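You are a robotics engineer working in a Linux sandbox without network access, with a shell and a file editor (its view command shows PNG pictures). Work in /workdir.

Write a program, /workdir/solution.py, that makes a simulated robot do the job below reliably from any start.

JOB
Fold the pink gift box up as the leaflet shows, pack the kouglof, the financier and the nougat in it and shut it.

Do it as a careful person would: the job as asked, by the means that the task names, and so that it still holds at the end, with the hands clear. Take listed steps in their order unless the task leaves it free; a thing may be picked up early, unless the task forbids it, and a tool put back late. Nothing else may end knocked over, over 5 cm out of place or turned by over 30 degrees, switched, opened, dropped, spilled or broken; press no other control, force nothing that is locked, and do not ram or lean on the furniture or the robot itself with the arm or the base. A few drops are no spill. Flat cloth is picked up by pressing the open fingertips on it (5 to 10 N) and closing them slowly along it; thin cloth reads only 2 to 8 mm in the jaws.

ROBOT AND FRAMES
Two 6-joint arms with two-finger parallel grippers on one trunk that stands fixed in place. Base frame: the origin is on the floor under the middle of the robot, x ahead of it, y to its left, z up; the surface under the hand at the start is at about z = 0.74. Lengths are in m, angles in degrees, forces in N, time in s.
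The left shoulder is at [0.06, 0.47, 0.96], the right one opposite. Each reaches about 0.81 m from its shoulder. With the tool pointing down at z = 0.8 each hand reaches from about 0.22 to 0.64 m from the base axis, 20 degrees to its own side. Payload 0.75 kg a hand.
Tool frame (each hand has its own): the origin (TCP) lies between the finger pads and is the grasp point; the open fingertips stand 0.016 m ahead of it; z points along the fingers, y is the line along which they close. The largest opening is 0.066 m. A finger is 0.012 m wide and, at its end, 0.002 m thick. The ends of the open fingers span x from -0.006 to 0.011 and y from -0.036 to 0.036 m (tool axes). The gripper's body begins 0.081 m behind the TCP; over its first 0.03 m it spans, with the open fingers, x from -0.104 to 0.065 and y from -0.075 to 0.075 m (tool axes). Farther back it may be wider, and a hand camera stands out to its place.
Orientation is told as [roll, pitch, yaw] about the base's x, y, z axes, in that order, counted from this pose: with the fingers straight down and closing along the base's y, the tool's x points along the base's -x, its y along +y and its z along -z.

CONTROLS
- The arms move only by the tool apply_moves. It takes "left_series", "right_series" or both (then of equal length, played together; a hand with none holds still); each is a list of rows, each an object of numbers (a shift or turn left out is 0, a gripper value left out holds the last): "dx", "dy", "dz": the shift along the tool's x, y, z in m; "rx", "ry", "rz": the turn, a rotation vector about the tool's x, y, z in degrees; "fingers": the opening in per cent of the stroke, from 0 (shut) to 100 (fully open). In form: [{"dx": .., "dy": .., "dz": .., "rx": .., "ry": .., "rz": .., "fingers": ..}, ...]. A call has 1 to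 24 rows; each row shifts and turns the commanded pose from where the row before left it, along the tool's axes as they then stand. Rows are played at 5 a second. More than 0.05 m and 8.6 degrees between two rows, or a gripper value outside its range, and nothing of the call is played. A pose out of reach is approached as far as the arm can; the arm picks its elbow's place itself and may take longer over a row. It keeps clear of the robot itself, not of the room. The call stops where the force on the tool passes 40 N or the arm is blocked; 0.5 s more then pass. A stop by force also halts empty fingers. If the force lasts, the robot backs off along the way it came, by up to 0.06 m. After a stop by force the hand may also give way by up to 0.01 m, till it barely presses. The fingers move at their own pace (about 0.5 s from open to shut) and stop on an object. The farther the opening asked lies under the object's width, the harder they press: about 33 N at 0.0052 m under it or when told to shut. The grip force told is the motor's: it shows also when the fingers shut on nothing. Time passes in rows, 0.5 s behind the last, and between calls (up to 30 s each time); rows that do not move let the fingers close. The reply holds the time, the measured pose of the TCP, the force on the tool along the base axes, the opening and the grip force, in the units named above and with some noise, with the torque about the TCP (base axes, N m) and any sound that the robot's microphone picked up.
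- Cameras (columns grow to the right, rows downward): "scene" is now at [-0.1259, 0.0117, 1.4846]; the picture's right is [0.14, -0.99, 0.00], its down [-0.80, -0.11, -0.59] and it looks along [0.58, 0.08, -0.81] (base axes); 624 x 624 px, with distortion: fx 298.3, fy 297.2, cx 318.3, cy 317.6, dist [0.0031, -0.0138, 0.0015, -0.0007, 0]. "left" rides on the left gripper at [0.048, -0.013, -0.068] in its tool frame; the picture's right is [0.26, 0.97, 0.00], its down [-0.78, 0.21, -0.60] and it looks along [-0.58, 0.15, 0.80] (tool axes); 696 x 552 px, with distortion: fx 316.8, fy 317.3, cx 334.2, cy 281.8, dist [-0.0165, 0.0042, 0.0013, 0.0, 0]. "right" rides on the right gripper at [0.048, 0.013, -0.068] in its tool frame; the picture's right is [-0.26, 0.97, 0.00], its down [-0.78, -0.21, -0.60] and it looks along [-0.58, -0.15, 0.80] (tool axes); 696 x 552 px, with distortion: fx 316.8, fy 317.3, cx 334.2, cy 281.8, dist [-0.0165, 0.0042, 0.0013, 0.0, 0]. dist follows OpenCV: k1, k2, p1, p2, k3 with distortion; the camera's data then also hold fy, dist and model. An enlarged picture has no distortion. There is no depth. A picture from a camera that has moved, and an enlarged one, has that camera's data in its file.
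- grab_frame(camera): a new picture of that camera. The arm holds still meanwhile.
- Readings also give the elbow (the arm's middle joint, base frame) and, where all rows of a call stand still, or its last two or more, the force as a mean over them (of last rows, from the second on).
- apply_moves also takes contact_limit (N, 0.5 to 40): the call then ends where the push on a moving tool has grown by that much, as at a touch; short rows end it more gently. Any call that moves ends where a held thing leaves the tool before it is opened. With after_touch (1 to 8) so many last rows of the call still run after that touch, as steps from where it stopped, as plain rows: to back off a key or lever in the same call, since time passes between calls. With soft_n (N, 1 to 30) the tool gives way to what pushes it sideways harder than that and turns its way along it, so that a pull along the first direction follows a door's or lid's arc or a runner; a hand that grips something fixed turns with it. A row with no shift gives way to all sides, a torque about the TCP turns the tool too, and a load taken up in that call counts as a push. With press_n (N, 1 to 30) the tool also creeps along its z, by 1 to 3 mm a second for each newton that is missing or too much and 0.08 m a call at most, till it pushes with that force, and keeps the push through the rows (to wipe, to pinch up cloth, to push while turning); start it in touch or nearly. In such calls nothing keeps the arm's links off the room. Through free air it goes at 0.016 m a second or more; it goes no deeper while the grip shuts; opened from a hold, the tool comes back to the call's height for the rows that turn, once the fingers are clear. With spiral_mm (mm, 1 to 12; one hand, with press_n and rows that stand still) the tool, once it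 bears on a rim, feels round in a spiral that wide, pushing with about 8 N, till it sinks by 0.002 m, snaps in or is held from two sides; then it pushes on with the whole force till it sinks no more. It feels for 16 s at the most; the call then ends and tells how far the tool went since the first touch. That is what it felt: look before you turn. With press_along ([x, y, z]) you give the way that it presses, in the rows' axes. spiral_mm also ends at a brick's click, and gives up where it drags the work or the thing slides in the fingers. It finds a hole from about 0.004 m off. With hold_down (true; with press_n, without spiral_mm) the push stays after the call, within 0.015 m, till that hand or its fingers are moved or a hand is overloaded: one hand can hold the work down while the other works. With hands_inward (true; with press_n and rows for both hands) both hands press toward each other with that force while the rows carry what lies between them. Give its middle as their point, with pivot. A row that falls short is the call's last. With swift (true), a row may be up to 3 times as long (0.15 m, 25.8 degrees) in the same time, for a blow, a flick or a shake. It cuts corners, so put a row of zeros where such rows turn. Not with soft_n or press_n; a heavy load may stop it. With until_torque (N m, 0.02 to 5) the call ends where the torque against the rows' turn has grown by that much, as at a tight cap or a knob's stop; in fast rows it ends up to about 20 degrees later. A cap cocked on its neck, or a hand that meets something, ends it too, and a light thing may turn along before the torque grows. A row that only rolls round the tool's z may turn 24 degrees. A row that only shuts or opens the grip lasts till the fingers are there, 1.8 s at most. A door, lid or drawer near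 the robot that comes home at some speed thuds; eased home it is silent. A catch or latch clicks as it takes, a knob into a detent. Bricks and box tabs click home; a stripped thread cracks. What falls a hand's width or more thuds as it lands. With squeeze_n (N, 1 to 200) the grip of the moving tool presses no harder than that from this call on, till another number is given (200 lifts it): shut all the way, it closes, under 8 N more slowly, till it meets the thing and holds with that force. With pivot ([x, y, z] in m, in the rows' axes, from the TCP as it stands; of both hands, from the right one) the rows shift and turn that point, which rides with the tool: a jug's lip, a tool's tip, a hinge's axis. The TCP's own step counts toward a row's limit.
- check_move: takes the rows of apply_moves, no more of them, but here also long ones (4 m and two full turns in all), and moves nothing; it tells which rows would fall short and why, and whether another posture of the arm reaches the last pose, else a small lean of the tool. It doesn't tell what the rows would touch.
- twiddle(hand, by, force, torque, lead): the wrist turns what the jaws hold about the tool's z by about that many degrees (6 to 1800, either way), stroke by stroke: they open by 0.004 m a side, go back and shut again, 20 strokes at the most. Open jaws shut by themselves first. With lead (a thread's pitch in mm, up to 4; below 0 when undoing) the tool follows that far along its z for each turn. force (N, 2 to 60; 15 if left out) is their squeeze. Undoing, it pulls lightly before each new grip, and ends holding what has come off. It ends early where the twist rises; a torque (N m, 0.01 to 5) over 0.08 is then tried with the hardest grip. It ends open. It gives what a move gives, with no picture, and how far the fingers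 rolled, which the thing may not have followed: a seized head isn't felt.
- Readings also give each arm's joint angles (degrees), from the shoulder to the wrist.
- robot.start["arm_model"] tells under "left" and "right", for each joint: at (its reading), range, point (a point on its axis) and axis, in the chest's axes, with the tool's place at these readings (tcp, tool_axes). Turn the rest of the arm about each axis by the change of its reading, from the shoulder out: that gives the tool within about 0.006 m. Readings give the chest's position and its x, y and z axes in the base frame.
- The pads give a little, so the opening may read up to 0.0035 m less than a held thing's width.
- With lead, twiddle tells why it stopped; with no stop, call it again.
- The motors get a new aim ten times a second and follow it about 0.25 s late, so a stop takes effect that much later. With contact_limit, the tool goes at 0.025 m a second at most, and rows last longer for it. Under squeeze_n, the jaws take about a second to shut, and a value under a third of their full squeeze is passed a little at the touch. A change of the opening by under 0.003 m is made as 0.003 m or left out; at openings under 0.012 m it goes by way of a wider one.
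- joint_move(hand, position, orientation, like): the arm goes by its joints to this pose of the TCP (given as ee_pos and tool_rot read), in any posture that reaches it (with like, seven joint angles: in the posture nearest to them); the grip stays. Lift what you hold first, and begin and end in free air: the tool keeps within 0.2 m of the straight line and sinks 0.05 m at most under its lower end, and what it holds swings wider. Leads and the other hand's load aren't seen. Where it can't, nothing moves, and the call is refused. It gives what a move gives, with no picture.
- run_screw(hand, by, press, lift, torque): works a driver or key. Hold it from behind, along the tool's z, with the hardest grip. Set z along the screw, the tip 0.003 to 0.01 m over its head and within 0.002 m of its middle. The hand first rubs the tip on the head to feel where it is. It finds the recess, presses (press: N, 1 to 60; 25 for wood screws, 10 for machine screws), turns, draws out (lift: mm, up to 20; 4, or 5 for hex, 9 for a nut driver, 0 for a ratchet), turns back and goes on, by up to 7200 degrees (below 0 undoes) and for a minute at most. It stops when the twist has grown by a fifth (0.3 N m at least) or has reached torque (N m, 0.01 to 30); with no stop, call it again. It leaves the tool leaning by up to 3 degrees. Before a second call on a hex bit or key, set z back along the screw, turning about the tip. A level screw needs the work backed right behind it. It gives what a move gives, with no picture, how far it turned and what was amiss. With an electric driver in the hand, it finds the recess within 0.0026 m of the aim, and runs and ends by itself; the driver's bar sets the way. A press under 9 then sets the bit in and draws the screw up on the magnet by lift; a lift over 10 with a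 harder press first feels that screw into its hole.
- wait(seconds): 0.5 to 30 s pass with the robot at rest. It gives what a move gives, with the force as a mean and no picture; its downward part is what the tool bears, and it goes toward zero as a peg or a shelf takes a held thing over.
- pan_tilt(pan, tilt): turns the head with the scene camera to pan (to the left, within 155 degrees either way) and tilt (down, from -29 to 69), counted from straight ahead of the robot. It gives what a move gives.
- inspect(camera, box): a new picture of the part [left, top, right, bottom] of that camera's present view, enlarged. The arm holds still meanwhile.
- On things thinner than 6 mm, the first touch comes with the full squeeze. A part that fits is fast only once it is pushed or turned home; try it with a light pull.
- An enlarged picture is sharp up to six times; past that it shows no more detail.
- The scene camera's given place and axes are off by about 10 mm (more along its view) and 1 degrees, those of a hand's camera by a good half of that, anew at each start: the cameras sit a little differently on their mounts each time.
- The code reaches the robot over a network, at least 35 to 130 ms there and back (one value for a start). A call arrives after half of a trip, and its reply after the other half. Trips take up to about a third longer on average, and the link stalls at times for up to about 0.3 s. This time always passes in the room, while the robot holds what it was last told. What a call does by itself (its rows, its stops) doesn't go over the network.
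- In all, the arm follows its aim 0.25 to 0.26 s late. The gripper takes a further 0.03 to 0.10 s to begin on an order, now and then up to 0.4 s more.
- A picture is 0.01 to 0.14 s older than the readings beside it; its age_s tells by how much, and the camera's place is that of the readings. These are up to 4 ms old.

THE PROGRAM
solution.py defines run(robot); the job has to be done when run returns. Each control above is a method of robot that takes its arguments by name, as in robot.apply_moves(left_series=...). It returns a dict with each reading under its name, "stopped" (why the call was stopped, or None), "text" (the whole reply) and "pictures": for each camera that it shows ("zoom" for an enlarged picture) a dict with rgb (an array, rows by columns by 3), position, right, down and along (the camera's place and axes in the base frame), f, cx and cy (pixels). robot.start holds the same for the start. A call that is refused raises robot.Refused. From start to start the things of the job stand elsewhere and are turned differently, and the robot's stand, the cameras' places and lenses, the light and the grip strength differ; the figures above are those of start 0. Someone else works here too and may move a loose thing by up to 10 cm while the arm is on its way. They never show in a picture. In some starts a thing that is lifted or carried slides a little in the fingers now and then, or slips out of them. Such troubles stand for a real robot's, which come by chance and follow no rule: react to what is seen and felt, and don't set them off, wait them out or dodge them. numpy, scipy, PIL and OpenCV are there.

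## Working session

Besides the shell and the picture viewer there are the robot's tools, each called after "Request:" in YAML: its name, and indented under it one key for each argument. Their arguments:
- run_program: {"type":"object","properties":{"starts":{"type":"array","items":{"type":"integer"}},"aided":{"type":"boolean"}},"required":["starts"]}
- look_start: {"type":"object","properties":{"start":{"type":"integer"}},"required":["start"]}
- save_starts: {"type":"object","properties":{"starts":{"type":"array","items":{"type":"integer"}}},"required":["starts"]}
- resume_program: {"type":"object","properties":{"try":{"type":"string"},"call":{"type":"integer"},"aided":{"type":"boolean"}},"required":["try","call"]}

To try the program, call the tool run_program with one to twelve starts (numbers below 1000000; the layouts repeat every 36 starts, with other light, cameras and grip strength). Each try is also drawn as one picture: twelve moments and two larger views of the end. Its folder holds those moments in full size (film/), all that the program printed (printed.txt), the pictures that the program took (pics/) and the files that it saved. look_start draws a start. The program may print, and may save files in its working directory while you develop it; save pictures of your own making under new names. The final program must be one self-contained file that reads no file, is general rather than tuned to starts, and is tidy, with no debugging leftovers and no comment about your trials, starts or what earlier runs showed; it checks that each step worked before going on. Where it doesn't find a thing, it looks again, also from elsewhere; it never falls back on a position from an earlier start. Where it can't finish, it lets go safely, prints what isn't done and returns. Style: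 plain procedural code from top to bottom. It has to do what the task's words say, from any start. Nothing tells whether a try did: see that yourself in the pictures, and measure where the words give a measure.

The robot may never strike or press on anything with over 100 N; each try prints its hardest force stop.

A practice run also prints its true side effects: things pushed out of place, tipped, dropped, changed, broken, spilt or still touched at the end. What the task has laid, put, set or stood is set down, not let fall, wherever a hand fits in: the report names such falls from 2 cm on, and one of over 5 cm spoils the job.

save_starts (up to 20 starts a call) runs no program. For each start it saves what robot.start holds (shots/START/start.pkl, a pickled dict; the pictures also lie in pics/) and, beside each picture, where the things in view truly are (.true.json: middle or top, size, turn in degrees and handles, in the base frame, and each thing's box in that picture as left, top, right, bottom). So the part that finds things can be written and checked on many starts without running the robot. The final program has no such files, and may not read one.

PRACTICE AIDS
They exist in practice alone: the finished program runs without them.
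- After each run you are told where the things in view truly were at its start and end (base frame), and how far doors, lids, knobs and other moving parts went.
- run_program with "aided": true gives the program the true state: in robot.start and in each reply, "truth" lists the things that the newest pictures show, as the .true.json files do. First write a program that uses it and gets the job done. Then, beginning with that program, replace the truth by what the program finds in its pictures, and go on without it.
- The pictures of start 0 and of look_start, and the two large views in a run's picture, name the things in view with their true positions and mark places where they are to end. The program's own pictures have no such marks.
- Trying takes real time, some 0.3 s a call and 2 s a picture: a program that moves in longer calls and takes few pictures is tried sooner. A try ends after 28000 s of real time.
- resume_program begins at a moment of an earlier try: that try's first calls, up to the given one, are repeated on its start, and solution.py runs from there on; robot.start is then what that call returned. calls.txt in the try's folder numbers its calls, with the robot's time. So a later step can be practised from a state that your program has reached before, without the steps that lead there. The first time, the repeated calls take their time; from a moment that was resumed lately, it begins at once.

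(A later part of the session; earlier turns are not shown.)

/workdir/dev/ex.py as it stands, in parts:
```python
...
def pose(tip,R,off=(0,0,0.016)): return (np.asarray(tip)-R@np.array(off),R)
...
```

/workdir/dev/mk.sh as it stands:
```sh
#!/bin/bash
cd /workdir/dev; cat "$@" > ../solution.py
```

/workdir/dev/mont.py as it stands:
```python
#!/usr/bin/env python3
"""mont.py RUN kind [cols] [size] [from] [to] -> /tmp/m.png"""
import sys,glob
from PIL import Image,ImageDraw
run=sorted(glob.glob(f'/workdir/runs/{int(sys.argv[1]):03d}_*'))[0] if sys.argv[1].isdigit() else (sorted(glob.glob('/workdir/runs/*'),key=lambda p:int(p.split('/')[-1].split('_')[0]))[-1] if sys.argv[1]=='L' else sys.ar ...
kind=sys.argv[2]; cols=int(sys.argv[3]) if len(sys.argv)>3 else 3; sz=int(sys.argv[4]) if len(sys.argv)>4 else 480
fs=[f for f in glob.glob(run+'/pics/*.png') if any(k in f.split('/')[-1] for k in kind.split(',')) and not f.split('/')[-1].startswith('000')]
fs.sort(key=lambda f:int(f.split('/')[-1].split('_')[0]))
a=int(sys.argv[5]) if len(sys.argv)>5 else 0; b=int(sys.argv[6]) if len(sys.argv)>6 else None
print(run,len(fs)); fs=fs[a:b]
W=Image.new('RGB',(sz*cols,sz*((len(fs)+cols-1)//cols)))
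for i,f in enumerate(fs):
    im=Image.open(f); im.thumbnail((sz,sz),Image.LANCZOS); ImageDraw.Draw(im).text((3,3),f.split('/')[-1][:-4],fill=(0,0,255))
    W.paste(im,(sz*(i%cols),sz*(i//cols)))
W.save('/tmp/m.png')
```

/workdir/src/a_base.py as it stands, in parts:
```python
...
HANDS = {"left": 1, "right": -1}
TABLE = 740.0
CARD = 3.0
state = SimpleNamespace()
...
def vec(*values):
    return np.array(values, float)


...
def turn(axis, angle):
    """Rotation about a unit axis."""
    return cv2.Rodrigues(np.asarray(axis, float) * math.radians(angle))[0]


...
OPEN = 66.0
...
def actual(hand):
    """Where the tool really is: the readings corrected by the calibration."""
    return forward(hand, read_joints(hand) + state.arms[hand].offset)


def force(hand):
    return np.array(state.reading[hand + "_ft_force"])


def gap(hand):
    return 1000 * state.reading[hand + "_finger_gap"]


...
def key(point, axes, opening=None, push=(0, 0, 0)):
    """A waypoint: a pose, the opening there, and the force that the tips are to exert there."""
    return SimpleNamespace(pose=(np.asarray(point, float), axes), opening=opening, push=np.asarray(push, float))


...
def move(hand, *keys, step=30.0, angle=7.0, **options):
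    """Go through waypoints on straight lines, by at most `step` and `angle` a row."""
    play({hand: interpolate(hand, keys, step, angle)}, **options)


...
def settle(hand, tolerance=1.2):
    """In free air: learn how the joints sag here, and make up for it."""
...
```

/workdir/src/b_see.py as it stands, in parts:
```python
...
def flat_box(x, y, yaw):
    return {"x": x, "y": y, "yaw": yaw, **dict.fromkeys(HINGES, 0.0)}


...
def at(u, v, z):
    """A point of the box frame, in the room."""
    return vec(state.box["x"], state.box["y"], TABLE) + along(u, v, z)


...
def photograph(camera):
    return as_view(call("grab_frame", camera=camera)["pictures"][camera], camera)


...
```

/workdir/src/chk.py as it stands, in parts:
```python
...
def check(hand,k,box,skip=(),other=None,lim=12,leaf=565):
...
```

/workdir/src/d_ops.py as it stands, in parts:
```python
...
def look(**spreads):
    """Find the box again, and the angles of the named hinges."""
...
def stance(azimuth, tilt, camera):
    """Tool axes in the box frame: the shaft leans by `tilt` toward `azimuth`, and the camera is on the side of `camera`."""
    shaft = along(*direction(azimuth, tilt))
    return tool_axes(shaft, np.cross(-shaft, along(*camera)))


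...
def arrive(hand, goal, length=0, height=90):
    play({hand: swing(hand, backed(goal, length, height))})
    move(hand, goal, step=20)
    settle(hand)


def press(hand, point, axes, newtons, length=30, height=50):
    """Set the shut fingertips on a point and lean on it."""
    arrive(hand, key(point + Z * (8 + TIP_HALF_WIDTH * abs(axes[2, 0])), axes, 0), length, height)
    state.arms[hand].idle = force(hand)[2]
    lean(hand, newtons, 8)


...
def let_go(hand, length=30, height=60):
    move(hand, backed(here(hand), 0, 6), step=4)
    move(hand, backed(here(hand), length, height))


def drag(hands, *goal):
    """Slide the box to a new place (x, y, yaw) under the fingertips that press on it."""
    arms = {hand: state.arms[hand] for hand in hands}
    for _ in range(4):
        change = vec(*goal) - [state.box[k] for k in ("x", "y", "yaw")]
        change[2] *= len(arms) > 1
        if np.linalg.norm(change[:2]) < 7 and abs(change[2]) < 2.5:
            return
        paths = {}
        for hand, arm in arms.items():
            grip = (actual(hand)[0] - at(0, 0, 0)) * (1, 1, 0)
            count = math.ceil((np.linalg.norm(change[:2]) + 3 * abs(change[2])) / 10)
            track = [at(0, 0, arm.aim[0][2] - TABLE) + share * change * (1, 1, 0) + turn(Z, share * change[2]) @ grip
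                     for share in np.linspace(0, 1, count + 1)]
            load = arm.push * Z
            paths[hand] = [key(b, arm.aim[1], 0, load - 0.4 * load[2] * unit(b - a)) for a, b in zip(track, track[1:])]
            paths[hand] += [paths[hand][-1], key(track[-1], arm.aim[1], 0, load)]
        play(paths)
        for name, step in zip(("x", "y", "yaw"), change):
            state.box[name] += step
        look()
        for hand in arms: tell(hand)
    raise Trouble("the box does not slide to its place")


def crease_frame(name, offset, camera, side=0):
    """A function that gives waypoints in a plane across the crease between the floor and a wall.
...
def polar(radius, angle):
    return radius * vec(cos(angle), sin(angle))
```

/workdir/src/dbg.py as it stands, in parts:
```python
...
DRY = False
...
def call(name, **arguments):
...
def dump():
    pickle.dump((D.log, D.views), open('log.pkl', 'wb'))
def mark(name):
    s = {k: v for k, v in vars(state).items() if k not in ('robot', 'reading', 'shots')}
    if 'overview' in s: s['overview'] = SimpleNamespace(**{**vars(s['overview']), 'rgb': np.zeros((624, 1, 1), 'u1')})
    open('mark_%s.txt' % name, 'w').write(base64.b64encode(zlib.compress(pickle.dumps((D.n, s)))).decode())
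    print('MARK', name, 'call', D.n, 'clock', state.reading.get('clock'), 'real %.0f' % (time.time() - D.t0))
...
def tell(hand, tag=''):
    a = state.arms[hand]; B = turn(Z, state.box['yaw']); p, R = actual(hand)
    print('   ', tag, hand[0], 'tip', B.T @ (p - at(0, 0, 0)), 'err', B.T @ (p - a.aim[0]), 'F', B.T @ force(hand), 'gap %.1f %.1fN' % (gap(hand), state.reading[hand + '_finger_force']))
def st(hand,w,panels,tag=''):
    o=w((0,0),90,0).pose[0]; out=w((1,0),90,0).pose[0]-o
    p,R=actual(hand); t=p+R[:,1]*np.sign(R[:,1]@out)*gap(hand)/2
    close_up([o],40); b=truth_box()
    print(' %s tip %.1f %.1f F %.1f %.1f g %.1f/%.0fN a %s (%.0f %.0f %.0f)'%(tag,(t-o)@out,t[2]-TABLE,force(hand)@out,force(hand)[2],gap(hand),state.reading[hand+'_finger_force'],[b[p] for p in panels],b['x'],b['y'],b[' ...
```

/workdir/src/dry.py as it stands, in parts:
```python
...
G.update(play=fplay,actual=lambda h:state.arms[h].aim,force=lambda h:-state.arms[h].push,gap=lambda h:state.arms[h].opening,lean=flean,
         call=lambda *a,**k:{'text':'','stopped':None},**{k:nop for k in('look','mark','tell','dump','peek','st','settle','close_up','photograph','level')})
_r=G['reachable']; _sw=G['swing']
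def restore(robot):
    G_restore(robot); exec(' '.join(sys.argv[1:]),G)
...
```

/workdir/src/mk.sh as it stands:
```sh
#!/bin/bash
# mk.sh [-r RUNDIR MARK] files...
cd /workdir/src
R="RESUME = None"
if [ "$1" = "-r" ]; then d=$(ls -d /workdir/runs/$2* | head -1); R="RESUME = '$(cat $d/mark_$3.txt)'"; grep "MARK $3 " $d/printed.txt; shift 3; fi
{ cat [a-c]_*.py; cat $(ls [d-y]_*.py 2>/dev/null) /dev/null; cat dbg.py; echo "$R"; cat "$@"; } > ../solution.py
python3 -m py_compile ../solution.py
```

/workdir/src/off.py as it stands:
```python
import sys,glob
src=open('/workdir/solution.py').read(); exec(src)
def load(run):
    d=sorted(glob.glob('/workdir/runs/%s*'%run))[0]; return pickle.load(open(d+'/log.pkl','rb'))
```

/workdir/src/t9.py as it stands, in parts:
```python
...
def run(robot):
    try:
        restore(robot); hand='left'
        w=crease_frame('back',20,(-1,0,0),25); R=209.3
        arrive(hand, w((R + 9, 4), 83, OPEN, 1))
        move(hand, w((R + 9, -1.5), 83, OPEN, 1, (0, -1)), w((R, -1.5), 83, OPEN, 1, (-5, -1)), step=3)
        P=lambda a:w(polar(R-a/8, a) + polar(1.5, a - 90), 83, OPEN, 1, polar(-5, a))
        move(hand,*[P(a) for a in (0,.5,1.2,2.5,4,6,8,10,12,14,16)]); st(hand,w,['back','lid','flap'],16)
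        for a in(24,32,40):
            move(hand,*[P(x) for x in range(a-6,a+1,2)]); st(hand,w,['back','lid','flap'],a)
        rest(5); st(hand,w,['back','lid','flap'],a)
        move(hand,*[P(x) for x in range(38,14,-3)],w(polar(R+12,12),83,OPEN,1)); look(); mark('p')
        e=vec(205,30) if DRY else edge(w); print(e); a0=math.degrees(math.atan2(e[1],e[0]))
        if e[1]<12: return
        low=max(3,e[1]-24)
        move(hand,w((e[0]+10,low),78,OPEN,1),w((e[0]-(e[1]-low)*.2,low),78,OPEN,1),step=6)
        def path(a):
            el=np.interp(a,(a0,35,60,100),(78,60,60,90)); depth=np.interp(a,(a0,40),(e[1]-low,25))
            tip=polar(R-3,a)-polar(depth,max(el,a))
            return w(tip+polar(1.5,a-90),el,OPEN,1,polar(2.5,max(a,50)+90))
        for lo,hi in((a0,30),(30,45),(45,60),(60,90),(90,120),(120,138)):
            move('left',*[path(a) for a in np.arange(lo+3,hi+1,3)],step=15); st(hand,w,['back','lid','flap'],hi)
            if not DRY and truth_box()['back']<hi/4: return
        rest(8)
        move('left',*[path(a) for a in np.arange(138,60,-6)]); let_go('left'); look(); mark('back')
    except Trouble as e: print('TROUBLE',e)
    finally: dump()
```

Request:
resume_program:
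  try: "037_start8"
  call: 74
  aided: true

```text
start 8: the program ran to its end; ended at 148 s after 18 calls; force stops 0; side effects: wj parcel right side is still touched; picture: runs/038_start8/film.png
truly, at the start (base frame, m): pink gift box middle [0.377, 0.146, 0.741], turned -91.0 degrees; kouglof middle [0.586, -0.151, 0.755], turned 110.0 degrees; pink gift box inside top [0.381, 0.146, 0.743], turned -91.0 degrees; financier middle [0.51, -0.178, 0.753], turned 110.0 degrees; nougat middle [0.435, -0.205, 0.754], turned 110.0 degrees; pink gift box front wall middle [0.297, 0.148, 0.741], turned to 0.0 degrees (shut 90.0, open 0.0); pink gift box right front ear middle [0.295, 0.021, 0.741], turned to -0.0 degrees (shut 90.0, open 0.0); pink gift box back wall middle [0.458, 0.145, 0.741], turned to -0.0 degrees (shut 90.0, open 0.0); pink gift box left front ear middle [0.3, 0.275, 0.741], turned to -0.0 degrees (shut 90.0, open 0.0); pink gift box right outer wall middle [0.374, 0.009, 0.741], turned to -0.0 degrees (shut 90.0, open 0.0); pink gift box right inner wall middle [0.373, -0.055, 0.741], turned to 0.0 degrees (shut 90.0, open 0.0); pink gift box left outer wall middle [0.38, 0.284, 0.741], turned to -0.0 degrees (shut 90.0, open 0.0); pink gift box right wall top middle [0.374, -0.023, 0.741], turned to -0.0 degrees (shut 90.0, open 0.0); pink gift box right back ear middle [0.454, 0.018, 0.741], turned to 0.0 degrees (shut 90.0, open 0.0); pink gift box left wall top middle [0.38, 0.316, 0.741], turned to -0.0 degrees (shut 90.0, open 0.0); pink gift box left back ear middle [0.458, 0.272, 0.741], turned to 0.0 degrees (shut 90.0, open 0.0)
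truly, at the end (base frame, m): pink gift box middle [0.3, 0.195, 0.742], turned -84.0 degrees; kouglof middle [0.586, -0.151, 0.755], turned 110.0 degrees; pink gift box inside top [0.304, 0.195, 0.743], turned -84.0 degrees; nougat middle [0.435, -0.205, 0.754], turned 110.0 degrees; pink gift box right wall top middle [0.317, 0.026, 0.741], turned to 0.7 degrees (shut 90.0, open 0.0); pink gift box right inner wall middle [0.32, -0.005, 0.742], turned to -0.0 degrees (shut 90.0, open 0.0); pink gift box right outer wall middle [0.314, 0.058, 0.741], turned to -0.1 degrees (shut 90.0, open 0.0); pink gift box tuck flap middle [0.533, 0.218, 0.751], turned to 0.3 degrees (shut 90.0, open 0.0); pink gift box right back ear middle [0.391, 0.076, 0.743], turned to 0.0 degrees (shut 90.0, open 0.0); pink gift box lid middle [0.458, 0.211, 0.747], turned to -0.4 degrees (shut 90.0, open 0.0); pink gift box right front ear middle [0.234, 0.06, 0.742], turned to 0.0 degrees (shut 90.0, open 0.0); pink gift box right lid wing middle [0.471, 0.093, 0.747], turned to -0.0 degrees (shut 90.0, open 0.0); pink gift box left lid wing middle [0.447, 0.328, 0.747], turned to 0.0 degrees (shut 90.0, open 0.0); pink gift box back wall middle [0.38, 0.203, 0.743], turned to 3.4 degrees (shut 90.0, open 0.0); pink gift box front wall middle [0.22, 0.187, 0.742], turned to 0.1 degrees (shut 90.0, open 0.0); pink gift box left back ear middle [0.366, 0.33, 0.743], turned to 0.0 degrees (shut 90.0, open 0.0)
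truly, parts that move: pink gift box front wall turns from 90 (shut) to 0 (open) degrees: 0 at the start, 0 to 0.1 on the way, 0.1 at the end; pink gift box right front ear turns from 90 (shut) to 0 (open) degrees: -0 at the start, -0 to -0 on the way, 0 at the end; pink gift box back wall turns from 90 (shut) to 0 (open) degrees: -0 at the start, -0 to 18.9 on the way, 3.4 at the end; pink gift box left front ear turns from 90 (shut) to 0 (open) degrees: -0 at the start, -0 to -0 on the way, 0 at the end; pink gift box right outer wall turns from 90 (shut) to 0 (open) degrees: -0 at the start, -0.1 to -0 on the way, -0.1 at the end; pink gift box right inner wall turns from 90 (shut) to 0 (open) degrees: 0 at the start, 0 to 0 on the way, -0 at the end; pink gift box left outer wall turns from 90 (shut) to 0 (open) degrees: -0 at the start, -0 to -0 on the way, 0 at the end; pink gift box right wall top turns from 90 (shut) to 0 (open) degrees: -0 at the start, -0 to 0.7 on the way, 0.7 at the end
 16 tip 199.8 57.2 F 8.6 -1.0 g 65.9/0N a [8.5, 8.1, 2.3] (301 195 -85)
 24 tip 189.8 83.7 F 7.7 -1.4 g 65.9/0N a [12.8, 12.3, 4.0] (301 195 -84)
 32 tip 175.9 109.6 F 7.6 -0.5 g 65.9/0N a [18.9, 14.6, 5.0] (300 195 -84)
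 40 tip 150.7 128.5 F 4.5 -1.6 g 65.9/0N a [3.4, -0.4, 0.3] (300 195 -84)
 40 tip 149.4 128.8 F 2.3 -0.8 g 65.9/0N a [3.4, -0.4, 0.3] (300 195 -84)
#92 seen (307 197 -83.8) q 0.75 174 | true (300 195 -84.0) back 3
MARK p call 92 clock 147.4 real 93
[209.   11.6]
```

```bash
cd /workdir/src; sed -i 's/for a in(24,32,40):/for a in(24,31):/; s/range(38,14,-3)/range(29,10,-3)/; s/R+12,12/R+12,8/' t9.py; ./mk.sh -r 037 h t9.py
```

```text
MARK h call 74 clock 122.0 real 54
```

Request:
resume_program:
  try: "037_start8"
  call: 74
  aided: true

```text
start 8: the program ran to its end; ended at 143 s after 13 calls; force stops 0; side effects: wj parcel right side is still touched; picture: runs/039_start8/film.png
truly, at the start (base frame, m): pink gift box middle [0.377, 0.146, 0.741], turned -91.0 degrees; kouglof middle [0.586, -0.151, 0.755], turned 110.0 degrees; pink gift box inside top [0.381, 0.146, 0.743], turned -91.0 degrees; financier middle [0.51, -0.178, 0.753], turned 110.0 degrees; nougat middle [0.435, -0.205, 0.754], turned 110.0 degrees; pink gift box front wall middle [0.297, 0.148, 0.741], turned to 0.0 degrees (shut 90.0, open 0.0); pink gift box right front ear middle [0.295, 0.021, 0.741], turned to -0.0 degrees (shut 90.0, open 0.0); pink gift box back wall middle [0.458, 0.145, 0.741], turned to -0.0 degrees (shut 90.0, open 0.0); pink gift box left front ear middle [0.3, 0.275, 0.741], turned to -0.0 degrees (shut 90.0, open 0.0); pink gift box right outer wall middle [0.374, 0.009, 0.741], turned to -0.0 degrees (shut 90.0, open 0.0); pink gift box right inner wall middle [0.373, -0.055, 0.741], turned to 0.0 degrees (shut 90.0, open 0.0); pink gift box left outer wall middle [0.38, 0.284, 0.741], turned to -0.0 degrees (shut 90.0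, open 0.0); pink gift box right wall top middle [0.374, -0.023, 0.741], turned to -0.0 degrees (shut 90.0, open 0.0); pink gift box right back ear middle [0.454, 0.018, 0.741], turned to 0.0 degrees (shut 90.0, open 0.0); pink gift box left wall top middle [0.38, 0.316, 0.741], turned to -0.0 degrees (shut 90.0, open 0.0); pink gift box left back ear middle [0.458, 0.272, 0.741], turned to 0.0 degrees (shut 90.0, open 0.0)
truly, at the end (base frame, m): pink gift box middle [0.298, 0.194, 0.742], turned -83.0 degrees; kouglof middle [0.586, -0.151, 0.755], turned 110.0 degrees; pink gift box inside top [0.302, 0.195, 0.743], turned -83.0 degrees; nougat middle [0.435, -0.205, 0.754], turned 110.0 degrees; pink gift box right wall top middle [0.317, 0.026, 0.742], turned to 1.4 degrees (shut 90.0, open 0.0); pink gift box right inner wall middle [0.321, -0.006, 0.742], turned to 0.0 degrees (shut 90.0, open 0.0); pink gift box right outer wall middle [0.313, 0.058, 0.741], turned to -0.1 degrees (shut 90.0, open 0.0); pink gift box tuck flap middle [0.531, 0.221, 0.748], turned to 0.4 degrees (shut 90.0, open 0.0); pink gift box right back ear middle [0.391, 0.077, 0.742], turned to 0.1 degrees (shut 90.0, open 0.0); pink gift box lid middle [0.456, 0.213, 0.744], turned to 2.7 degrees (shut 90.0, open 0.0); pink gift box right front ear middle [0.234, 0.059, 0.742], turned to -0.0 degrees (shut 90.0, open 0.0); pink gift box right lid wing middle [0.47, 0.095, 0.745], turned to 1.0 degrees (shut 90.0, open 0.0); pink gift box left lid wing middle [0.443, 0.33, 0.744], turned to -0.0 degrees (shut 90.0, open 0.0); pink gift box back wall middle [0.378, 0.204, 0.742], turned to 0.2 degrees (shut 90.0, open 0.0); pink gift box front wall middle [0.218, 0.185, 0.742], turned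 to 0.0 degrees (shut 90.0, open 0.0); pink gift box left back ear middle [0.362, 0.33, 0.742], turned to -0.0 degrees (shut 90.0, open 0.0)
truly, parts that move: pink gift box front wall turns from 90 (shut) to 0 (open) degrees: 0 at the start, 0 to 0.1 on the way, 0 at the end; pink gift box right front ear turns from 90 (shut) to 0 (open) degrees: -0 at the start, -0 to -0 on the way, -0 at the end; pink gift box back wall turns from 90 (shut) to 0 (open) degrees: -0 at the start, -0 to 14.9 on the way, 0.2 at the end; pink gift box left front ear turns from 90 (shut) to 0 (open) degrees: -0 at the start, -0 to -0 on the way, 0 at the end; pink gift box right outer wall turns from 90 (shut) to 0 (open) degrees: -0 at the start, -0.1 to -0 on the way, -0.1 at the end; pink gift box right inner wall turns from 90 (shut) to 0 (open) degrees: 0 at the start, 0 to 0 on the way, 0 at the end; pink gift box left outer wall turns from 90 (shut) to 0 (open) degrees: -0 at the start, -0 to -0 on the way, 0 at the end; pink gift box right wall top turns from 90 (shut) to 0 (open) degrees: -0 at the start, -0 to 1.4 on the way, 1.4 at the end
 16 tip 199.5 51.3 F 9.0 -1.7 g 65.9/0N a [7.4, 7.4, 2.0] (299 195 -84)
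 24 tip 189.6 78.1 F 7.9 -0.5 g 65.9/0N a [11.7, 11.8, 3.9] (298 194 -84)
 31 tip 177.8 100.8 F 9.0 -0.3 g 65.9/0N a [14.9, 16.3, 5.3] (298 194 -84)
 31 tip 177.1 101.3 F 7.5 0.0 g 65.9/0N a [14.5, 17.1, 5.3] (298 194 -83)
#87 seen (305 196 -83.0) q 0.75 173 | true (298 194 -83.0) lid 3
MARK p call 87 clock 142.5 real 31
[209.1   8.2]
```

```bash
cd /workdir/src; sed -i 's/load - 0.4 \* load/load - 0.48 * load/' d_ops.py; cat > e_fold.py <<'E'


# ---------------------------------------------------------------- folding

def rest(seconds):
    call("wait", seconds=seconds)


def level(hand, w, reach):
    """Press both open fingertips down, the outer one on the table; return the elevation at which both bear."""
    def outer_share():
        axis = np.cross(w((1, 0), 90, 0).pose[0] - w((0, 0), 90, 0).pose[0], Z)
        return 1000 * np.array(state.reading[hand + "_moment"]) @ axis / (OPEN / 2)

    arrive(hand, w((reach, 6), 86, OPEN, 1))
    idle = outer_share()
    for elevation in np.arange(86, 91, 0.5):
        move(hand, w((reach, -1.5), elevation, OPEN, 1, (0, -15)), step=3)
        print('     e %.1f m %.1f Fz %.1f z %.1f'%(elevation,outer_share()-idle,force(hand)[2],actual(hand)[0][2]-TABLE))
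        if outer_share() - idle < -0.4 * force(hand)[2]:
            break
    return elevation


def scoop(hand, w, hinge, width, top):
    """Pinch a flat panel between its edge and the card behind its crease, and tip it up."""
    heel = hinge + width + 5 - OPEN
    span = hinge + width - heel
    elevation = level(hand, w, heel + OPEN)
    move(hand, *[w((heel, 1.5), elevation, span - 12, -1, (0, -17), span)] * 4, step=2, squeeze_n=14)
    for elevation in np.arange(96, 91 + top, 4):
        move(hand, w((heel, 2), elevation, span - 14, -1, (0, -17), span - 2), angle=3)
    rest(4)
    held = gap(hand)
    move(hand, w((heel, 2), elevation, held, -1), w((heel, 9), elevation, OPEN, -1, width=held), squeeze_n=200)
    move(hand, w((heel, 50), elevation, OPEN, -1), w((heel, 70), 90, OPEN, -1))


def chain_point(*links):
    """The end of a chain of panels, each given by its length and its angle to the one before."""
    return sum(polar(length, angle) for (length, _), angle in zip(links, np.cumsum([a for _, a in links])))


def springback(angle):
    return math.copysign(min(abs(angle), max(14, 4 + 0.4 * abs(angle))), angle)
E
cat > t10.py <<'E'
P3=['back','lid','flap']
def lid_key(w,back,lid,opening,tip=0,share=1,out=0):
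    f=7.5*(springback(back)-0.93*springback(lid))/57.8*share
    p=chain_point((57.8,back),(83+out,lid))+polar(1.5*tip,back+lid-90)
    return w(p,back+lid,opening,tip,polar(f,back+90))
def run(robot):
    try:
        restore(robot); look(); hand='left'
        press('right',at(150,0,CARD),stance(-20,40,(0,-1,0)),22)
        press('left',at(-60,60,CARD),stance(200,15,(0,-1,0)),22)
        drag(HANDS,325,195,-64); let_go('left'); let_go('right'); look()
        press('right',at(85,-20,CARD),stance(-15,46,(0,-1,0)),25); look(); tell('right'); mark('h')
        w=crease_frame('back',-20,(-1,0,0))
        scoop(hand,w,157.5,51.8,42); look(); mark('s')
        f0=20 if DRY else state.box['flap']
        if f0<10: return
        w=crease_frame('back',0,(-1,0,0))
        e=chain_point((157.5,0),(51.8,f0))
        move(hand,w((e[0]+10,45),78,OPEN,1),w((e[0]+10,4),78,OPEN,1)); settle(hand)
        move(hand,w((e[0]+8,0),78,OPEN,1),w((e[0]-4,0),78,OPEN,1,(-2,0)),step=4)
        def hooked(s):
            el=78-25*s
            return w(chain_point((57.8,28*s),(99.7,20*s),(51.8,f0+6*s))-polar(e[1]+8*s,el),el,OPEN,1,(-2,0.5))
        for lo in(0,.5):
            move(hand,*[hooked(lo+s/20) for s in range(1,11)]); st(hand,w,P3,lo+.5)
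        move(hand,lid_key(w,28,20,OPEN,1,0,30),lid_key(w,28,20,OPEN,1,0),step=8); st(hand,w,P3,'deep'); photograph(hand)
        move(hand,lid_key(w,28,20,3,1,0),*[lid_key(w,28,20,0,0,0)]*3); st(hand,w,P3,'shut'); mark('g')
        way=[(28,20),(60,15),(90,0),(110,-20),(125,-38),(136,-50)]
        for a,b in zip(way,way[1:]):
            move(hand,lid_key(w,(a[0]+b[0])/2,(a[1]+b[1])/2,0),lid_key(w,*b,0),step=8,angle=3); st(hand,w,P3,b)
        rest(8); st(hand,w,P3,'held')
        move(hand,lid_key(w,120,-45,0,0,.5),lid_key(w,100,-35,0,0,.2),lid_key(w,80,-26,0,0,0),step=10); st(hand,w,P3,'back')
        move(hand,lid_key(w,80,-26,OPEN,0,0),lid_key(w,80,-26,OPEN,0,0,85)); look(); mark('back')
    except Trouble as e: print('TROUBLE',e)
    finally: dump()
E
sed -i "s/'photograph','level')})/'photograph')})\n_lv=G['level']; G['level']=lambda h,w,r:(G['arrive'](h,w((r,0),86,OPEN,1)),87)[1]/" dry.py
./mk.sh -r 020 cal t10.py; python3 dry.py
cat > o6.py <<'E'
exec(open('chk.py').read()); exec(open('d_ops.py').read())
for x in(275,325):
  state.box=flat_box(x,195,-64)
  for cam in(1,-1):
    h=key(at(85,-20,7),stance(-15,46,(0,cam,0)),0)
    for b,l in((110,-20),(136,-50)): print(x,cam,b,check('right',h,{**state.box,'back':b,'lid':l},('floor',),leaf=700))
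E
python3 o6.py
```

```text
MARK cal call 44 clock 82.2 real 104

275 1 110 ok  [ 59.  53.  79.  71.  31. 159.] cam-right wing 3
275 1 136 ok  [ 59.  53.  79.  71.  31. 159.] cam-right wing -1
275 -1 110 ok  [ 58.  53.  77.  69.  32. -19.] brkt-right wing 10
275 -1 136 ok  [ 58.  53.  77.  69.  32. -19.] brkt-right wing 8
325 1 110 ok  [ 54.  57.  69.  62.  36. 166.] cam-right wing 3
325 1 136 ok  [ 54.  57.  69.  62.  36. 166.] cam-right wing -1
325 -1 110 ok  [ 53.  58.  67.  61.  37. -13.] brkt-right wing 10
325 -1 136 ok  [ 53.  58.  67.  61.  37. -13.] brkt-right wing 8
```

Request:
resume_program:
  try: "020_start8"
  call: 44
  aided: true

```text
start 8: the program ran to its end; ended at 155 s after 50 calls; force stops 0; side effects: wj parcel is still touched; picture: runs/040_start8/film.png
truly, at the start (base frame, m): pink gift box middle [0.377, 0.146, 0.741], turned -91.0 degrees; kouglof middle [0.586, -0.151, 0.755], turned 110.0 degrees; pink gift box inside top [0.381, 0.146, 0.743], turned -91.0 degrees; financier middle [0.51, -0.178, 0.753], turned 110.0 degrees; nougat middle [0.435, -0.205, 0.754], turned 110.0 degrees; pink gift box front wall middle [0.297, 0.148, 0.741], turned to 0.0 degrees (shut 90.0, open 0.0); pink gift box right front ear middle [0.295, 0.021, 0.741], turned to -0.0 degrees (shut 90.0, open 0.0); pink gift box back wall middle [0.458, 0.145, 0.741], turned to -0.0 degrees (shut 90.0, open 0.0); pink gift box left front ear middle [0.3, 0.275, 0.741], turned to -0.0 degrees (shut 90.0, open 0.0); pink gift box right outer wall middle [0.374, 0.009, 0.741], turned to -0.0 degrees (shut 90.0, open 0.0); pink gift box right inner wall middle [0.373, -0.055, 0.741], turned to 0.0 degrees (shut 90.0, open 0.0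); pink gift box left outer wall middle [0.38, 0.284, 0.741], turned to -0.0 degrees (shut 90.0, open 0.0); pink gift box right wall top middle [0.374, -0.023, 0.741], turned to -0.0 degrees (shut 90.0, open 0.0); pink gift box right back ear middle [0.454, 0.018, 0.741], turned to 0.0 degrees (shut 90.0, open 0.0); pink gift box left wall top middle [0.38, 0.316, 0.741], turned to -0.0 degrees (shut 90.0, open 0.0); pink gift box left back ear middle [0.458, 0.272, 0.741], turned to 0.0 degrees (shut 90.0, open 0.0)
truly, at the end (base frame, m): pink gift box middle [0.316, 0.193, 0.741], turned -64.0 degrees; kouglof middle [0.586, -0.151, 0.755], turned 110.0 degrees; pink gift box inside top [0.32, 0.194, 0.743], turned -64.0 degrees; nougat middle [0.435, -0.205, 0.754], turned 110.0 degrees; pink gift box right outer wall middle [0.377, 0.069, 0.742], turned to 0.0 degrees (shut 90.0, open 0.0); pink gift box right front ear middle [0.301, 0.043, 0.742], turned to 0.0 degrees (shut 90.0, open 0.0); pink gift box right wall top middle [0.391, 0.04, 0.742], turned to 0.4 degrees (shut 90.0, open 0.0); pink gift box tuck flap middle [0.527, 0.296, 0.744], turned to 5.7 degrees (shut 90.0, open 0.0); pink gift box right back ear middle [0.443, 0.113, 0.742], turned to 0.0 degrees (shut 90.0, open 0.0); pink gift box right inner wall middle [0.405, 0.012, 0.742], turned to -0.0 degrees (shut 90.0, open 0.0); pink gift box lid middle [0.459, 0.263, 0.742], turned to -0.0 degrees (shut 90.0, open 0.0); pink gift box front wall middle [0.244, 0.157, 0.742], turned to 0.1 degrees (shut 90.0, open 0.0); pink gift box back wall middle [0.388, 0.228, 0.742], turned to 0.0 degrees (shut 90.0, open 0.0); pink gift box left lid wing middle [0.407, 0.369, 0.742], turned to 0.0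 degrees (shut 90.0, open 0.0); pink gift box right lid wing middle [0.512, 0.157, 0.742], turned to 0.0 degrees (shut 90.0, open 0.0); pink gift box left back ear middle [0.331, 0.342, 0.742], turned to 0.0 degrees (shut 90.0, open 0.0)
truly, parts that move: pink gift box front wall turns from 90 (shut) to 0 (open) degrees: 0 at the start, 0 to 0.1 on the way, 0.1 at the end; pink gift box right front ear turns from 90 (shut) to 0 (open) degrees: -0 at the start, -0 to -0 on the way, 0 at the end; pink gift box back wall turns from 90 (shut) to 0 (open) degrees: -0 at the start, -0 to -0 on the way, 0 at the end; pink gift box left front ear turns from 90 (shut) to 0 (open) degrees: -0 at the start, -0 to -0 on the way, 0 at the end; pink gift box right outer wall turns from 90 (shut) to 0 (open) degrees: -0 at the start, -0 to -0 on the way, 0 at the end; pink gift box right inner wall turns from 90 (shut) to 0 (open) degrees: 0 at the start, 0 to 0 on the way, -0 at the end; pink gift box left outer wall turns from 90 (shut) to 0 (open) degrees: -0 at the start, -0 to -0 on the way, 0 at the end; pink gift box right wall top turns from 90 (shut) to 0 (open) degrees: -0 at the start, -0 to 0.4 on the way, 0.4 at the end
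#45 seen (384 149 -90.6) q 0.91 297 | true (377 146 -91.0) 
#60 seen (334 197 -68.5) q 0.66 136 | true (327 195 -69.0) 
     l tip [-74.5  34.6   3.4] err [-6.9 -5.8  0.3] F [-6.4 -4.2 15.7] gap 0.0 20.1N
     r tip [154.3  -0.2   3.4] err [ 2.4 -1.7 -0.6] F [-2.6  3.2 20.3] gap 0.0 20.3N
#62 seen (325 196 -64.0) q 0.64 123 | true (318 194 -64.0) 
     l tip [-78.5  25.8   3.4] err [-4.7 -8.7  0.3] F [-3.1 -4.7 10.1] gap 0.0 20.4N
     r tip [154.8  -0.2   3.5] err [-0.2  0.  -0.6] F [-4.4  5.8 17.3] gap 0.0 20.6N
#67 seen (325 195 -64.2) q 0.73 163 | true (318 193 -65.0) 
#71 seen (325 195 -64.3) q 0.66 134 | true (318 193 -65.0) 
     r tip [ 87.9 -21.2   2.2] err [ 3.  -1.4 -1.7] F [ 3.4 -2.2 23.8] gap 0.0 20.8N
MARK h call 71 clock 122.5 real 62
     e 86.0 m 17.3 Fz 20.0 z 2.9
     e 86.5 m 12.8 Fz 12.4 z 2.6
     e 87.0 m 12.3 Fz 12.9 z 2.2
     e 87.5 m 9.8 Fz 13.1 z 1.9
     e 88.0 m -16.6 Fz 13.8 z 2.0
#94 seen (323 195 -63.5) q 0.68 158 | true (316 193 -64.0) flap 6
MARK s call 94 clock 155.1 real 124
```

```bash
cd /workdir/src; cat > o5.py <<'E'
import sys
exec(open('off.py').read())
log,views=load(sys.argv[1]); lo,hi=int(sys.argv[2]),int(sys.argv[3]); h=sys.argv[4]
box=[v for v in views if v[0]<=lo+3][-1][4] if len(sys.argv)<6 else dict(zip(('x','y','yaw'),eval(sys.argv[5])))
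B=turn(Z,box['yaw']); o=vec(box['x'],box['y'],TABLE); state.arms={}
for n,hs,arms,r in log:
    if lo<=n<=hi and h in hs:
        state.reading=r; state.arms[h]=SimpleNamespace(offset=arms[h][5]); p,R=actual(h); s=B.T@-R[:,2]
        print(n,'t%.1f'%r['clock'],B.T@(p-o),'err',B.T@(p-arms[h][1][0]),'shaft',np.degrees(np.arcsin(s[:2])),'F',B.T@force(h),'g %.1f/%.0f'%(gap(h),r[h+'_finger_force']))
E
python3 o5.py 040 77 93 left 325,195,-64.3; python3 o5.py 031 76 106 left 406,133,-90.9
```

```text
77 t130.8 [-21.3 232.1   2.2] err [-1.3 -0.4  0.5] shaft [-0.1  3. ] F [ 0.6  1.5 12.9] g 65.7/0
78 t131.6 [-21.4 232.    1.9] err [-1.4 -0.5  0.4] shaft [0.1 2.4] F [ 1.2  1.2 13.1] g 65.7/0
79 t132.4 [-21.5 232.2   2. ] err [-1.5 -0.3  0.8] shaft [0.  2.1] F [ 0.4  3.2 13.8] g 65.9/0
80 t134.6 [-21.5 229.7   2.4] err [-1.5 -0.2  0.4] shaft [0. 2.] F [ 1.8  4.2 13. ] g 61.0/13
81 t135.8 [-21.4 229.5   6.3] err [-1.4  0.7 -0.2] shaft [-0.1 -5.6] F [ 2.2  4.4 11.8] g 60.8/12
82 t137.3 [-21.6 229.1   8.5] err [-1.6  0.6 -0.1] shaft [-0.4 -9.6] F [ 2.7  4.7 12.6] g 60.5/12
83 t138.9 [-24.3 232.8  10.1] err [-4.3  4.7 -0.5] shaft [ -0.2 -14.1] F [2.1 8.3 5.9] g 50.1/7
84 t140.0 [-24.9 232.2  11.4] err [-4.9  4.7 -1.2] shaft [ -0.1 -17.7] F [5.9 7.6 8.5] g 49.7/6
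85 t141.1 [-25.4 231.5  13.4] err [-5.4  4.6 -1.1] shaft [ -0.1 -21.6] F [2.8 6.5 6.2] g 49.6/6
86 t142.1 [-25.5 229.2  14.1] err [-5.5  3.2 -2.4] shaft [  0.1 -25.2] F [2.3 5.5 9.6] g 45.6/0
87 t143.1 [-25.8 228.5  15.4] err [-5.8  3.5 -2.9] shaft [  0. -29.] F [1.4 5.1 8.5] g 45.6/0
88 t144.1 [-25.7 226.8  17.1] err [-5.7  2.9 -2.9] shaft [  0.1 -33.4] F [2.9 5.7 8. ] g 45.6/0
89 t145.1 [-25.9 225.7  18.2] err [-5.9  3.  -3.4] shaft [  0.3 -37.3] F [-1.   3.2 13.8] g 45.2/0
90 t146.1 [-25.6 224.7  19.6] err [-5.6  3.3 -3.6] shaft [  0.4 -41.2] F [-0.7  2.7 13.9] g 44.9/0
92 t152.9 [-19.2 219.   26.8] err [0.8 2.9 1.3] shaft [ -0.5 -42.1] F [ 1.7  1.6 -1.7] g 65.4/0
93 t155.1 [-19.9 232.5  70.5] err [ 0.1  0.  -1. ] shaft [-0.  -0.2] F [-3.1 -3.3  0.8] g 65.7/0
76 t131.0 [-26.6 -84.5   1.4] err [-1.7 -3.7 -0.6] shaft [ 0.4 -2.8] F [-4.7 -3.8 19.1] g 65.9/0
77 t131.9 [-26.6 -84.5   1.2] err [-1.7 -3.7 -0.5] shaft [ 0.5 -2.4] F [-3.9 -4.  20. ] g 65.9/0
78 t132.7 [-26.3 -84.    1.4] err [-1.4 -3.2 -0.1] shaft [ 0.7 -2.1] F [-4.9 -6.  19.4] g 65.2/0
79 t134.3 [-26.4 -79.7   1.5] err [-1.5 -1.5 -0.1] shaft [ 0.4 -2.1] F [-3.3 -3.4 19.3] g 56.6/11
81 t136.2 [-26.4 -79.7   5.7] err [-1.5 -2.6 -0.9] shaft [0.4 6.6] F [-5.9 -6.2 20.8] g 56.1/13
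83 t137.3 [-26.2 -79.3   7.5] err [-1.3 -2.5 -1.1] shaft [ 0.3 10.3] F [-6.3 -5.5 19.9] g 56.0/13
85 t138.5 [-26.2 -78.8   9.6] err [-1.3 -2.4 -1. ] shaft [ 0.4 14.1] F [-6.3 -5.1 20.4] g 55.9/12
88 t139.7 [-26.2 -78.3  11.8] err [-1.3 -2.5 -0.8] shaft [ 0.5 18.5] F [-6.  -6.2 20.9] g 55.9/12
90 t141.1 [-26.2 -77.3  13.9] err [-1.3 -2.2 -0.7] shaft [ 0.3 22.5] F [-6.7 -7.2 21.3] g 55.6/13
93 t142.8 [-25.5 -76.9  15.9] err [-0.6 -2.7 -0.5] shaft [ 0.3 26.2] F [-7.  -7.7 22.8] g 54.5/13
95 t144.0 [-25.3 -75.7  17.7] err [-0.5 -2.4 -0.6] shaft [ 0.6 30.1] F [-6.8 -7.1 22.7] g 54.5/13
98 t145.2 [-25.6 -74.5  19.6] err [-0.7 -2.2 -0.4] shaft [ 0.4 34.2] F [-7.2 -6.5 22.7] g 54.5/13
100 t146.4 [-25.3 -73.   21.1] err [-0.4 -2.  -0.6] shaft [ 0.5 38.2] F [-7.8 -7.4 23.1] g 54.5/13
102 t147.5 [-25.6 -71.6  22.8] err [-0.7 -1.9 -0.4] shaft [ 0.6 42.4] F [-7.9 -7.8 25.5] g 54.5/13
104 t149.2 [-22.1 -71.4  26.8] err [ 2.8 -3.4 -2. ] shaft [-0.1 42.9] F [0.7 0.2 0.1] g 65.4/0
105 t151.5 [-23.8 -82.9  69. ] err [ 1.1 -2.1 -2.5] shaft [0.2 0.6] F [ 1.9  2.2 -1.3] g 65.7/0
```

```bash
cd /workdir/src; python3 - <<'E'
s=open('e_fold.py').read()
i=s.index('def level'); j=s.index('def chain_point')
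s=s[:i]+'''def level(hand, w, reach):
    """Press both open fingertips down, the outer one on the table; return the elevation and depth at which both bear."""
    def outer_share():
        axis = np.cross(w((1, 0), 90, 0).pose[0] - w((0, 0), 90, 0).pose[0], Z)
        return 1000 * np.array(state.reading[hand + "_moment"]) @ axis / (OPEN / 2)

    arrive(hand, w((reach, 8), 86, OPEN, 1))
    idle, depth = outer_share(), 0
    for elevation in np.arange(86, 91, 0.5):
        move(hand, w((reach, -1.5 - depth), elevation, OPEN, 1, (0, -20)), step=3)
        if outer_share() - idle < -0.4 * force(hand)[2]:
            break
        depth += np.clip((24 - force(hand)[2]) / 5, -1.5, 1.5)
    print('     e %.1f m %.1f Fz %.1f z %.1f depth %.1f'%(elevation,outer_share()-idle,force(hand)[2],actual(hand)[0][2]-TABLE,depth))
    return elevation, depth


def scoop(hand, w, hinge, width, top, squeeze=18):
    """Pinch a flat panel between its edge and the card behind its crease, and tip it up."""
    heel = hinge + width + 5 - OPEN
    span = hinge + width - heel
    elevation, depth = level(hand, w, heel + OPEN)
    move(hand, *[w((heel, 1.5 - depth), elevation, span - 12, -1, (0, -21), span)] * 4, step=2, squeeze_n=squeeze)
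    trace=[]
    for elevation in np.arange(94, 91 + top, 4):
        move(hand, w((heel, 2 - depth), elevation, span - 14, -1, (0, -21), span - 2), angle=3)
        trace.append('%d:%.0f/%.0f,%.0f'%(elevation,gap(hand),state.reading.get(hand+'_finger_force',0),force(hand)[2]))
        if gap(hand) < span - 12 and not DRY:
            break
        depth += np.clip((24 - force(hand)[2]) / 8, -1, 1)
    else:
        rest(4)
    print(*trace)
    held = gap(hand)
    move(hand, w((heel, 2), elevation, held, -1), w((heel, 9), elevation, OPEN, -1, width=held), squeeze_n=200)
    move(hand, w((heel, 30), elevation, OPEN, -1), w((heel, 50), 90, OPEN, -1))


'''+s[j:]
open('e_fold.py','w').write(s)
s=open('t10.py').read()
i=s.index("        press('right',at(150"); j=s.index("        f0=")
s=s[:i]+'''        for k in range(3):
            w=crease_frame('back',-20,(-1,0,0))
            scoop(hand,w,157.5,51.8,40); look()
            if state.box['flap']>12: break
        mark('s')
'''+s[j:]
open('t10.py','w').write(s)
E
sed -i 's/,87)\[1\]/,(87,0))[1]/' dry.py; ./mk.sh -r 040 h t10.py; python3 dry.py | tail -1
```

```text
MARK h call 71 clock 122.5 real 62
```

Request:
resume_program:
  try: "040_start8"
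  call: 71
  aided: true

```text
start 8: the program ran to its end; ended at 218 s after 72 calls; force stops 0; side effects: wj parcel is still touched; picture: runs/041_start8/film.png
truly, at the start (base frame, m): pink gift box middle [0.377, 0.146, 0.741], turned -91.0 degrees; kouglof middle [0.586, -0.151, 0.755], turned 110.0 degrees; pink gift box inside top [0.381, 0.146, 0.743], turned -91.0 degrees; financier middle [0.51, -0.178, 0.753], turned 110.0 degrees; nougat middle [0.435, -0.205, 0.754], turned 110.0 degrees; pink gift box front wall middle [0.297, 0.148, 0.741], turned to 0.0 degrees (shut 90.0, open 0.0); pink gift box right front ear middle [0.295, 0.021, 0.741], turned to -0.0 degrees (shut 90.0, open 0.0); pink gift box back wall middle [0.458, 0.145, 0.741], turned to -0.0 degrees (shut 90.0, open 0.0); pink gift box left front ear middle [0.3, 0.275, 0.741], turned to -0.0 degrees (shut 90.0, open 0.0); pink gift box right outer wall middle [0.374, 0.009, 0.741], turned to -0.0 degrees (shut 90.0, open 0.0); pink gift box right inner wall middle [0.373, -0.055, 0.741], turned to 0.0 degrees (shut 90.0, open 0.0); pink gift box left outer wall middle [0.38, 0.284, 0.741], turned to -0.0 degrees (shut 90.0, open 0.0); pink gift box right wall top middle [0.374, -0.023, 0.741], turned to -0.0 degrees (shut 90.0, open 0.0); pink gift box right back ear middle [0.454, 0.018, 0.741], turned to 0.0 degrees (shut 90.0, open 0.0); pink gift box left wall top middle [0.38, 0.316, 0.741], turned to -0.0 degrees (shut 90.0, open 0.0); pink gift box left back ear middle [0.458, 0.272, 0.741], turned to 0.0 degrees (shut 90.0, open 0.0)
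truly, at the end (base frame, m): pink gift box middle [0.315, 0.193, 0.741], turned -63.0 degrees; kouglof middle [0.586, -0.151, 0.755], turned 110.0 degrees; pink gift box inside top [0.318, 0.195, 0.743], turned -63.0 degrees; financier middle [0.51, -0.178, 0.753], turned 110.0 degrees; nougat middle [0.435, -0.205, 0.754], turned 110.0 degrees; pink gift box right outer wall middle [0.377, 0.07, 0.742], turned to 0.0 degrees (shut 90.0, open 0.0); pink gift box tuck flap middle [0.462, 0.267, 0.884], turned to -1.9 degrees (shut 90.0, open 0.0); pink gift box right front ear middle [0.302, 0.044, 0.742], turned to 0.0 degrees (shut 90.0, open 0.0); pink gift box right wall top middle [0.392, 0.041, 0.742], turned to 0.4 degrees (shut 90.0, open 0.0); pink gift box right back ear middle [0.431, 0.109, 0.765], turned to 0.0 degrees (shut 90.0, open 0.0); pink gift box right inner wall middle [0.406, 0.013, 0.742], turned to -0.0 degrees (shut 90.0, open 0.0); pink gift box front wall middle [0.243, 0.157, 0.742], turned to 0.1 degrees (shut 90.0, open 0.0); pink gift box back wall middle [0.374, 0.223, 0.767], turned to 59.7 degrees (shut 90.0, open 0.0); pink gift box lid middle [0.417, 0.244, 0.829], turned to -11.4 degrees (shut 90.0, open 0.0); pink gift box right lid wing middle [0.47, 0.139, 0.829], turned to 0.0 degrees (shut 90.0, open 0.0); pink gift box left lid wing middle [0.364, 0.35, 0.829], turned to 0.0 degrees (shut 90.0, open 0.0)
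truly, parts that move: pink gift box front wall turns from 90 (shut) to 0 (open) degrees: 0 at the start, 0 to 0.1 on the way, 0.1 at the end; pink gift box right front ear turns from 90 (shut) to 0 (open) degrees: -0 at the start, -0 to -0 on the way, 0 at the end; pink gift box back wall turns from 90 (shut) to 0 (open) degrees: -0 at the start, -0 to 110.5 on the way, 59.7 at the end; pink gift box left front ear turns from 90 (shut) to 0 (open) degrees: -0 at the start, -0 to -0 on the way, 0 at the end; pink gift box right outer wall turns from 90 (shut) to 0 (open) degrees: -0 at the start, -0 to -0 on the way, 0 at the end; pink gift box right inner wall turns from 90 (shut) to 0 (open) degrees: 0 at the start, 0 to 0 on the way, -0 at the end; pink gift box left outer wall turns from 90 (shut) to 0 (open) degrees: -0 at the start, -0 to -0 on the way, 0 at the end; pink gift box right wall top turns from 90 (shut) to 0 (open) degrees: -0 at the start, -0 to 0.4 on the way, 0.4 at the end
#72 seen (325 195 -64.3) q 0.64 138 | true (318 193 -65.0) 
     e 88.0 m -26.9 Fz 19.5 z 1.9 depth 3.9
94:62/15,18 98:62/14,19 102:62/15,19 106:61/14,23 110:45/0,21
#91 seen (325 195 -64.3) q 0.68 159 | true (318 193 -65.0) flap 7
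     e 88.0 m -23.8 Fz 21.9 z 1.9 depth 2.6
94:60/15,19 98:60/13,21 102:59/15,22 106:51/9,15 110:51/9,19 114:50/9,19 118:50/6,20 122:50/6,21 126:49/5,23 130:49/10,25
#113 seen (325 195 -64.2) q 0.68 128 | true (318 193 -65.0) flap 23
MARK s call 113 clock 173.3 real 162
 0.5 tip 171.6 71.0 F 1.8 -1.6 g 65.9/0N a [11.1, 9.8, 32.0] (318 193 -65)
 1.0 tip 121.7 131.7 F 7.3 1.1 g 65.9/0N a [31.2, 15.4, 35.0] (316 193 -64)
 deep tip 124.2 93.6 F 10.7 2.9 g 65.9/0N a [28.7, 12.1, 24.5] (316 193 -64)
 shut tip 125.1 92.3 F 2.3 2.5 g 3.4/4N a [27.9, 12.2, 15.6] (315 193 -63)
MARK g call 127 clock 194.5 real 203
 (60, 15) tip 69.7 139.4 F 6.7 4.3 g 3.6/4N a [53.3, 14.1, 15.4] (314 193 -63)
 (90, 0) tip 4.4 148.9 F 4.2 4.3 g 2.0/27N a [81.9, 8.9, 5.5] (314 193 -63)
 (110, -20) tip -18.4 148.5 F 4.1 9.9 g 2.8/26N a [94.3, 2.8, -0.7] (314 193 -63)
 (125, -38) tip -29.5 146.4 F -0.5 23.7 g 4.2/26N a [99.5, 1.9, -8.4] (314 193 -63)
 (136, -50) tip -46.7 141.3 F -4.9 30.6 g 6.0/26N a [106.5, 1.9, -17.4] (314 193 -63)
 held tip -49.9 139.9 F -5.7 30.3 g 6.2/26N a [110.5, -2.1, -17.7] (315 193 -63)
 back tip 66.3 128.8 F -0.9 1.5 g 2.0/26N a [71.3, -15.9, -3.2] (315 193 -63)
#143 seen (267 213 -53.0) q -0.06 10 | true (315 193 -63.0) back 60, lid -11, flap -2
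MARK back call 143 clock 217.6 real 258
```

```bash
cd /workdir; python3 dev/mont.py 41 zoom,left 4 400 3 15; cd src; python3 o5.py 041 116 142 left 325,195,-64.2
```

```text
/workdir/runs/041_start8 17
116 t176.9 [ -0.5 233.3  10.8] err [-0.2 -1.1 -1.6] shaft [ 0.1 12.2] F [ 2.8  1.9 -1.2] g 65.9/0
117 t177.9 [ -1.2 233.6  11.1] err [-0.9 -0.8 -1.3] shaft [ 0.2 12.2] F [ 0.7  1.  -1.5] g 65.9/0
118 t179.6 [ -2.2 222.1   8.1] err [-1.9  1.7 -0.3] shaft [ 0.  12.1] F [ 3.4  5.7 -0.9] g 65.9/0
119 t182.2 [ -2.  193.1  84.6] err [-1.6  1.3 -2.7] shaft [ 0.3 24.4] F [ 0.6  1.8 -1.6] g 65.9/0
121 t184.9 [ -5.2 146.7 151.1] err [-4.8  9.2  0.7] shaft [-0.5 36.1] F [3.2 7.3 1.1] g 65.9/0
123 t187.2 [ -7.8 150.8 115.1] err [-7.4 16.   3.7] shaft [-1.1 40.5] F [ 2.5 10.7  2.9] g 65.9/0
126 t194.5 [ -9.8 175.4  93.4] err [-9.4 17.3  3.1] shaft [-1.  40.6] F [-3.4  2.3  2.5] g 3.4/4
128 t197.2 [-10.2 119.6 139.9] err [-9.8 17.6  8.1] shaft [-0.6 14. ] F [-1.2  6.7  4.3] g 3.6/4
130 t199.6 [ -3.   54.9 148.9] err [-2.6  3.4  6.6] shaft [-0.4 -0.3] F [0.  4.2 4.3] g 2.0/27
132 t201.1 [ -2.1  31.8 148.4] err [-1.7 -0.   9.6] shaft [-0.6 -0.7] F [-0.6  4.1  9.9] g 2.8/26
134 t202.2 [ -1.4  19.9 146.5] err [-0.9 -2.8 14.8] shaft [-0.7  2.6] F [-9.8 -0.5 23.7] g 4.2/26
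136 t203.4 [ -0.6   1.9 141.5] err [ -0.1 -13.9  17. ] shaft [-0.6  4.5] F [-11.3  -4.9  30.6] g 6.0/26
140 t215.0 [ -3.4 117.1 129.3] err [-3.   6.7  3.8] shaft [-0.5 34.9] F [-4.2 -0.9  1.5] g 2.0/26
142 t217.6 [ -1.9 162.9 195.7] err [-1.5  2.5  1.4] shaft [-0.  35.6] F [-4.3 -3.9  0.1] g 65.9/0
```

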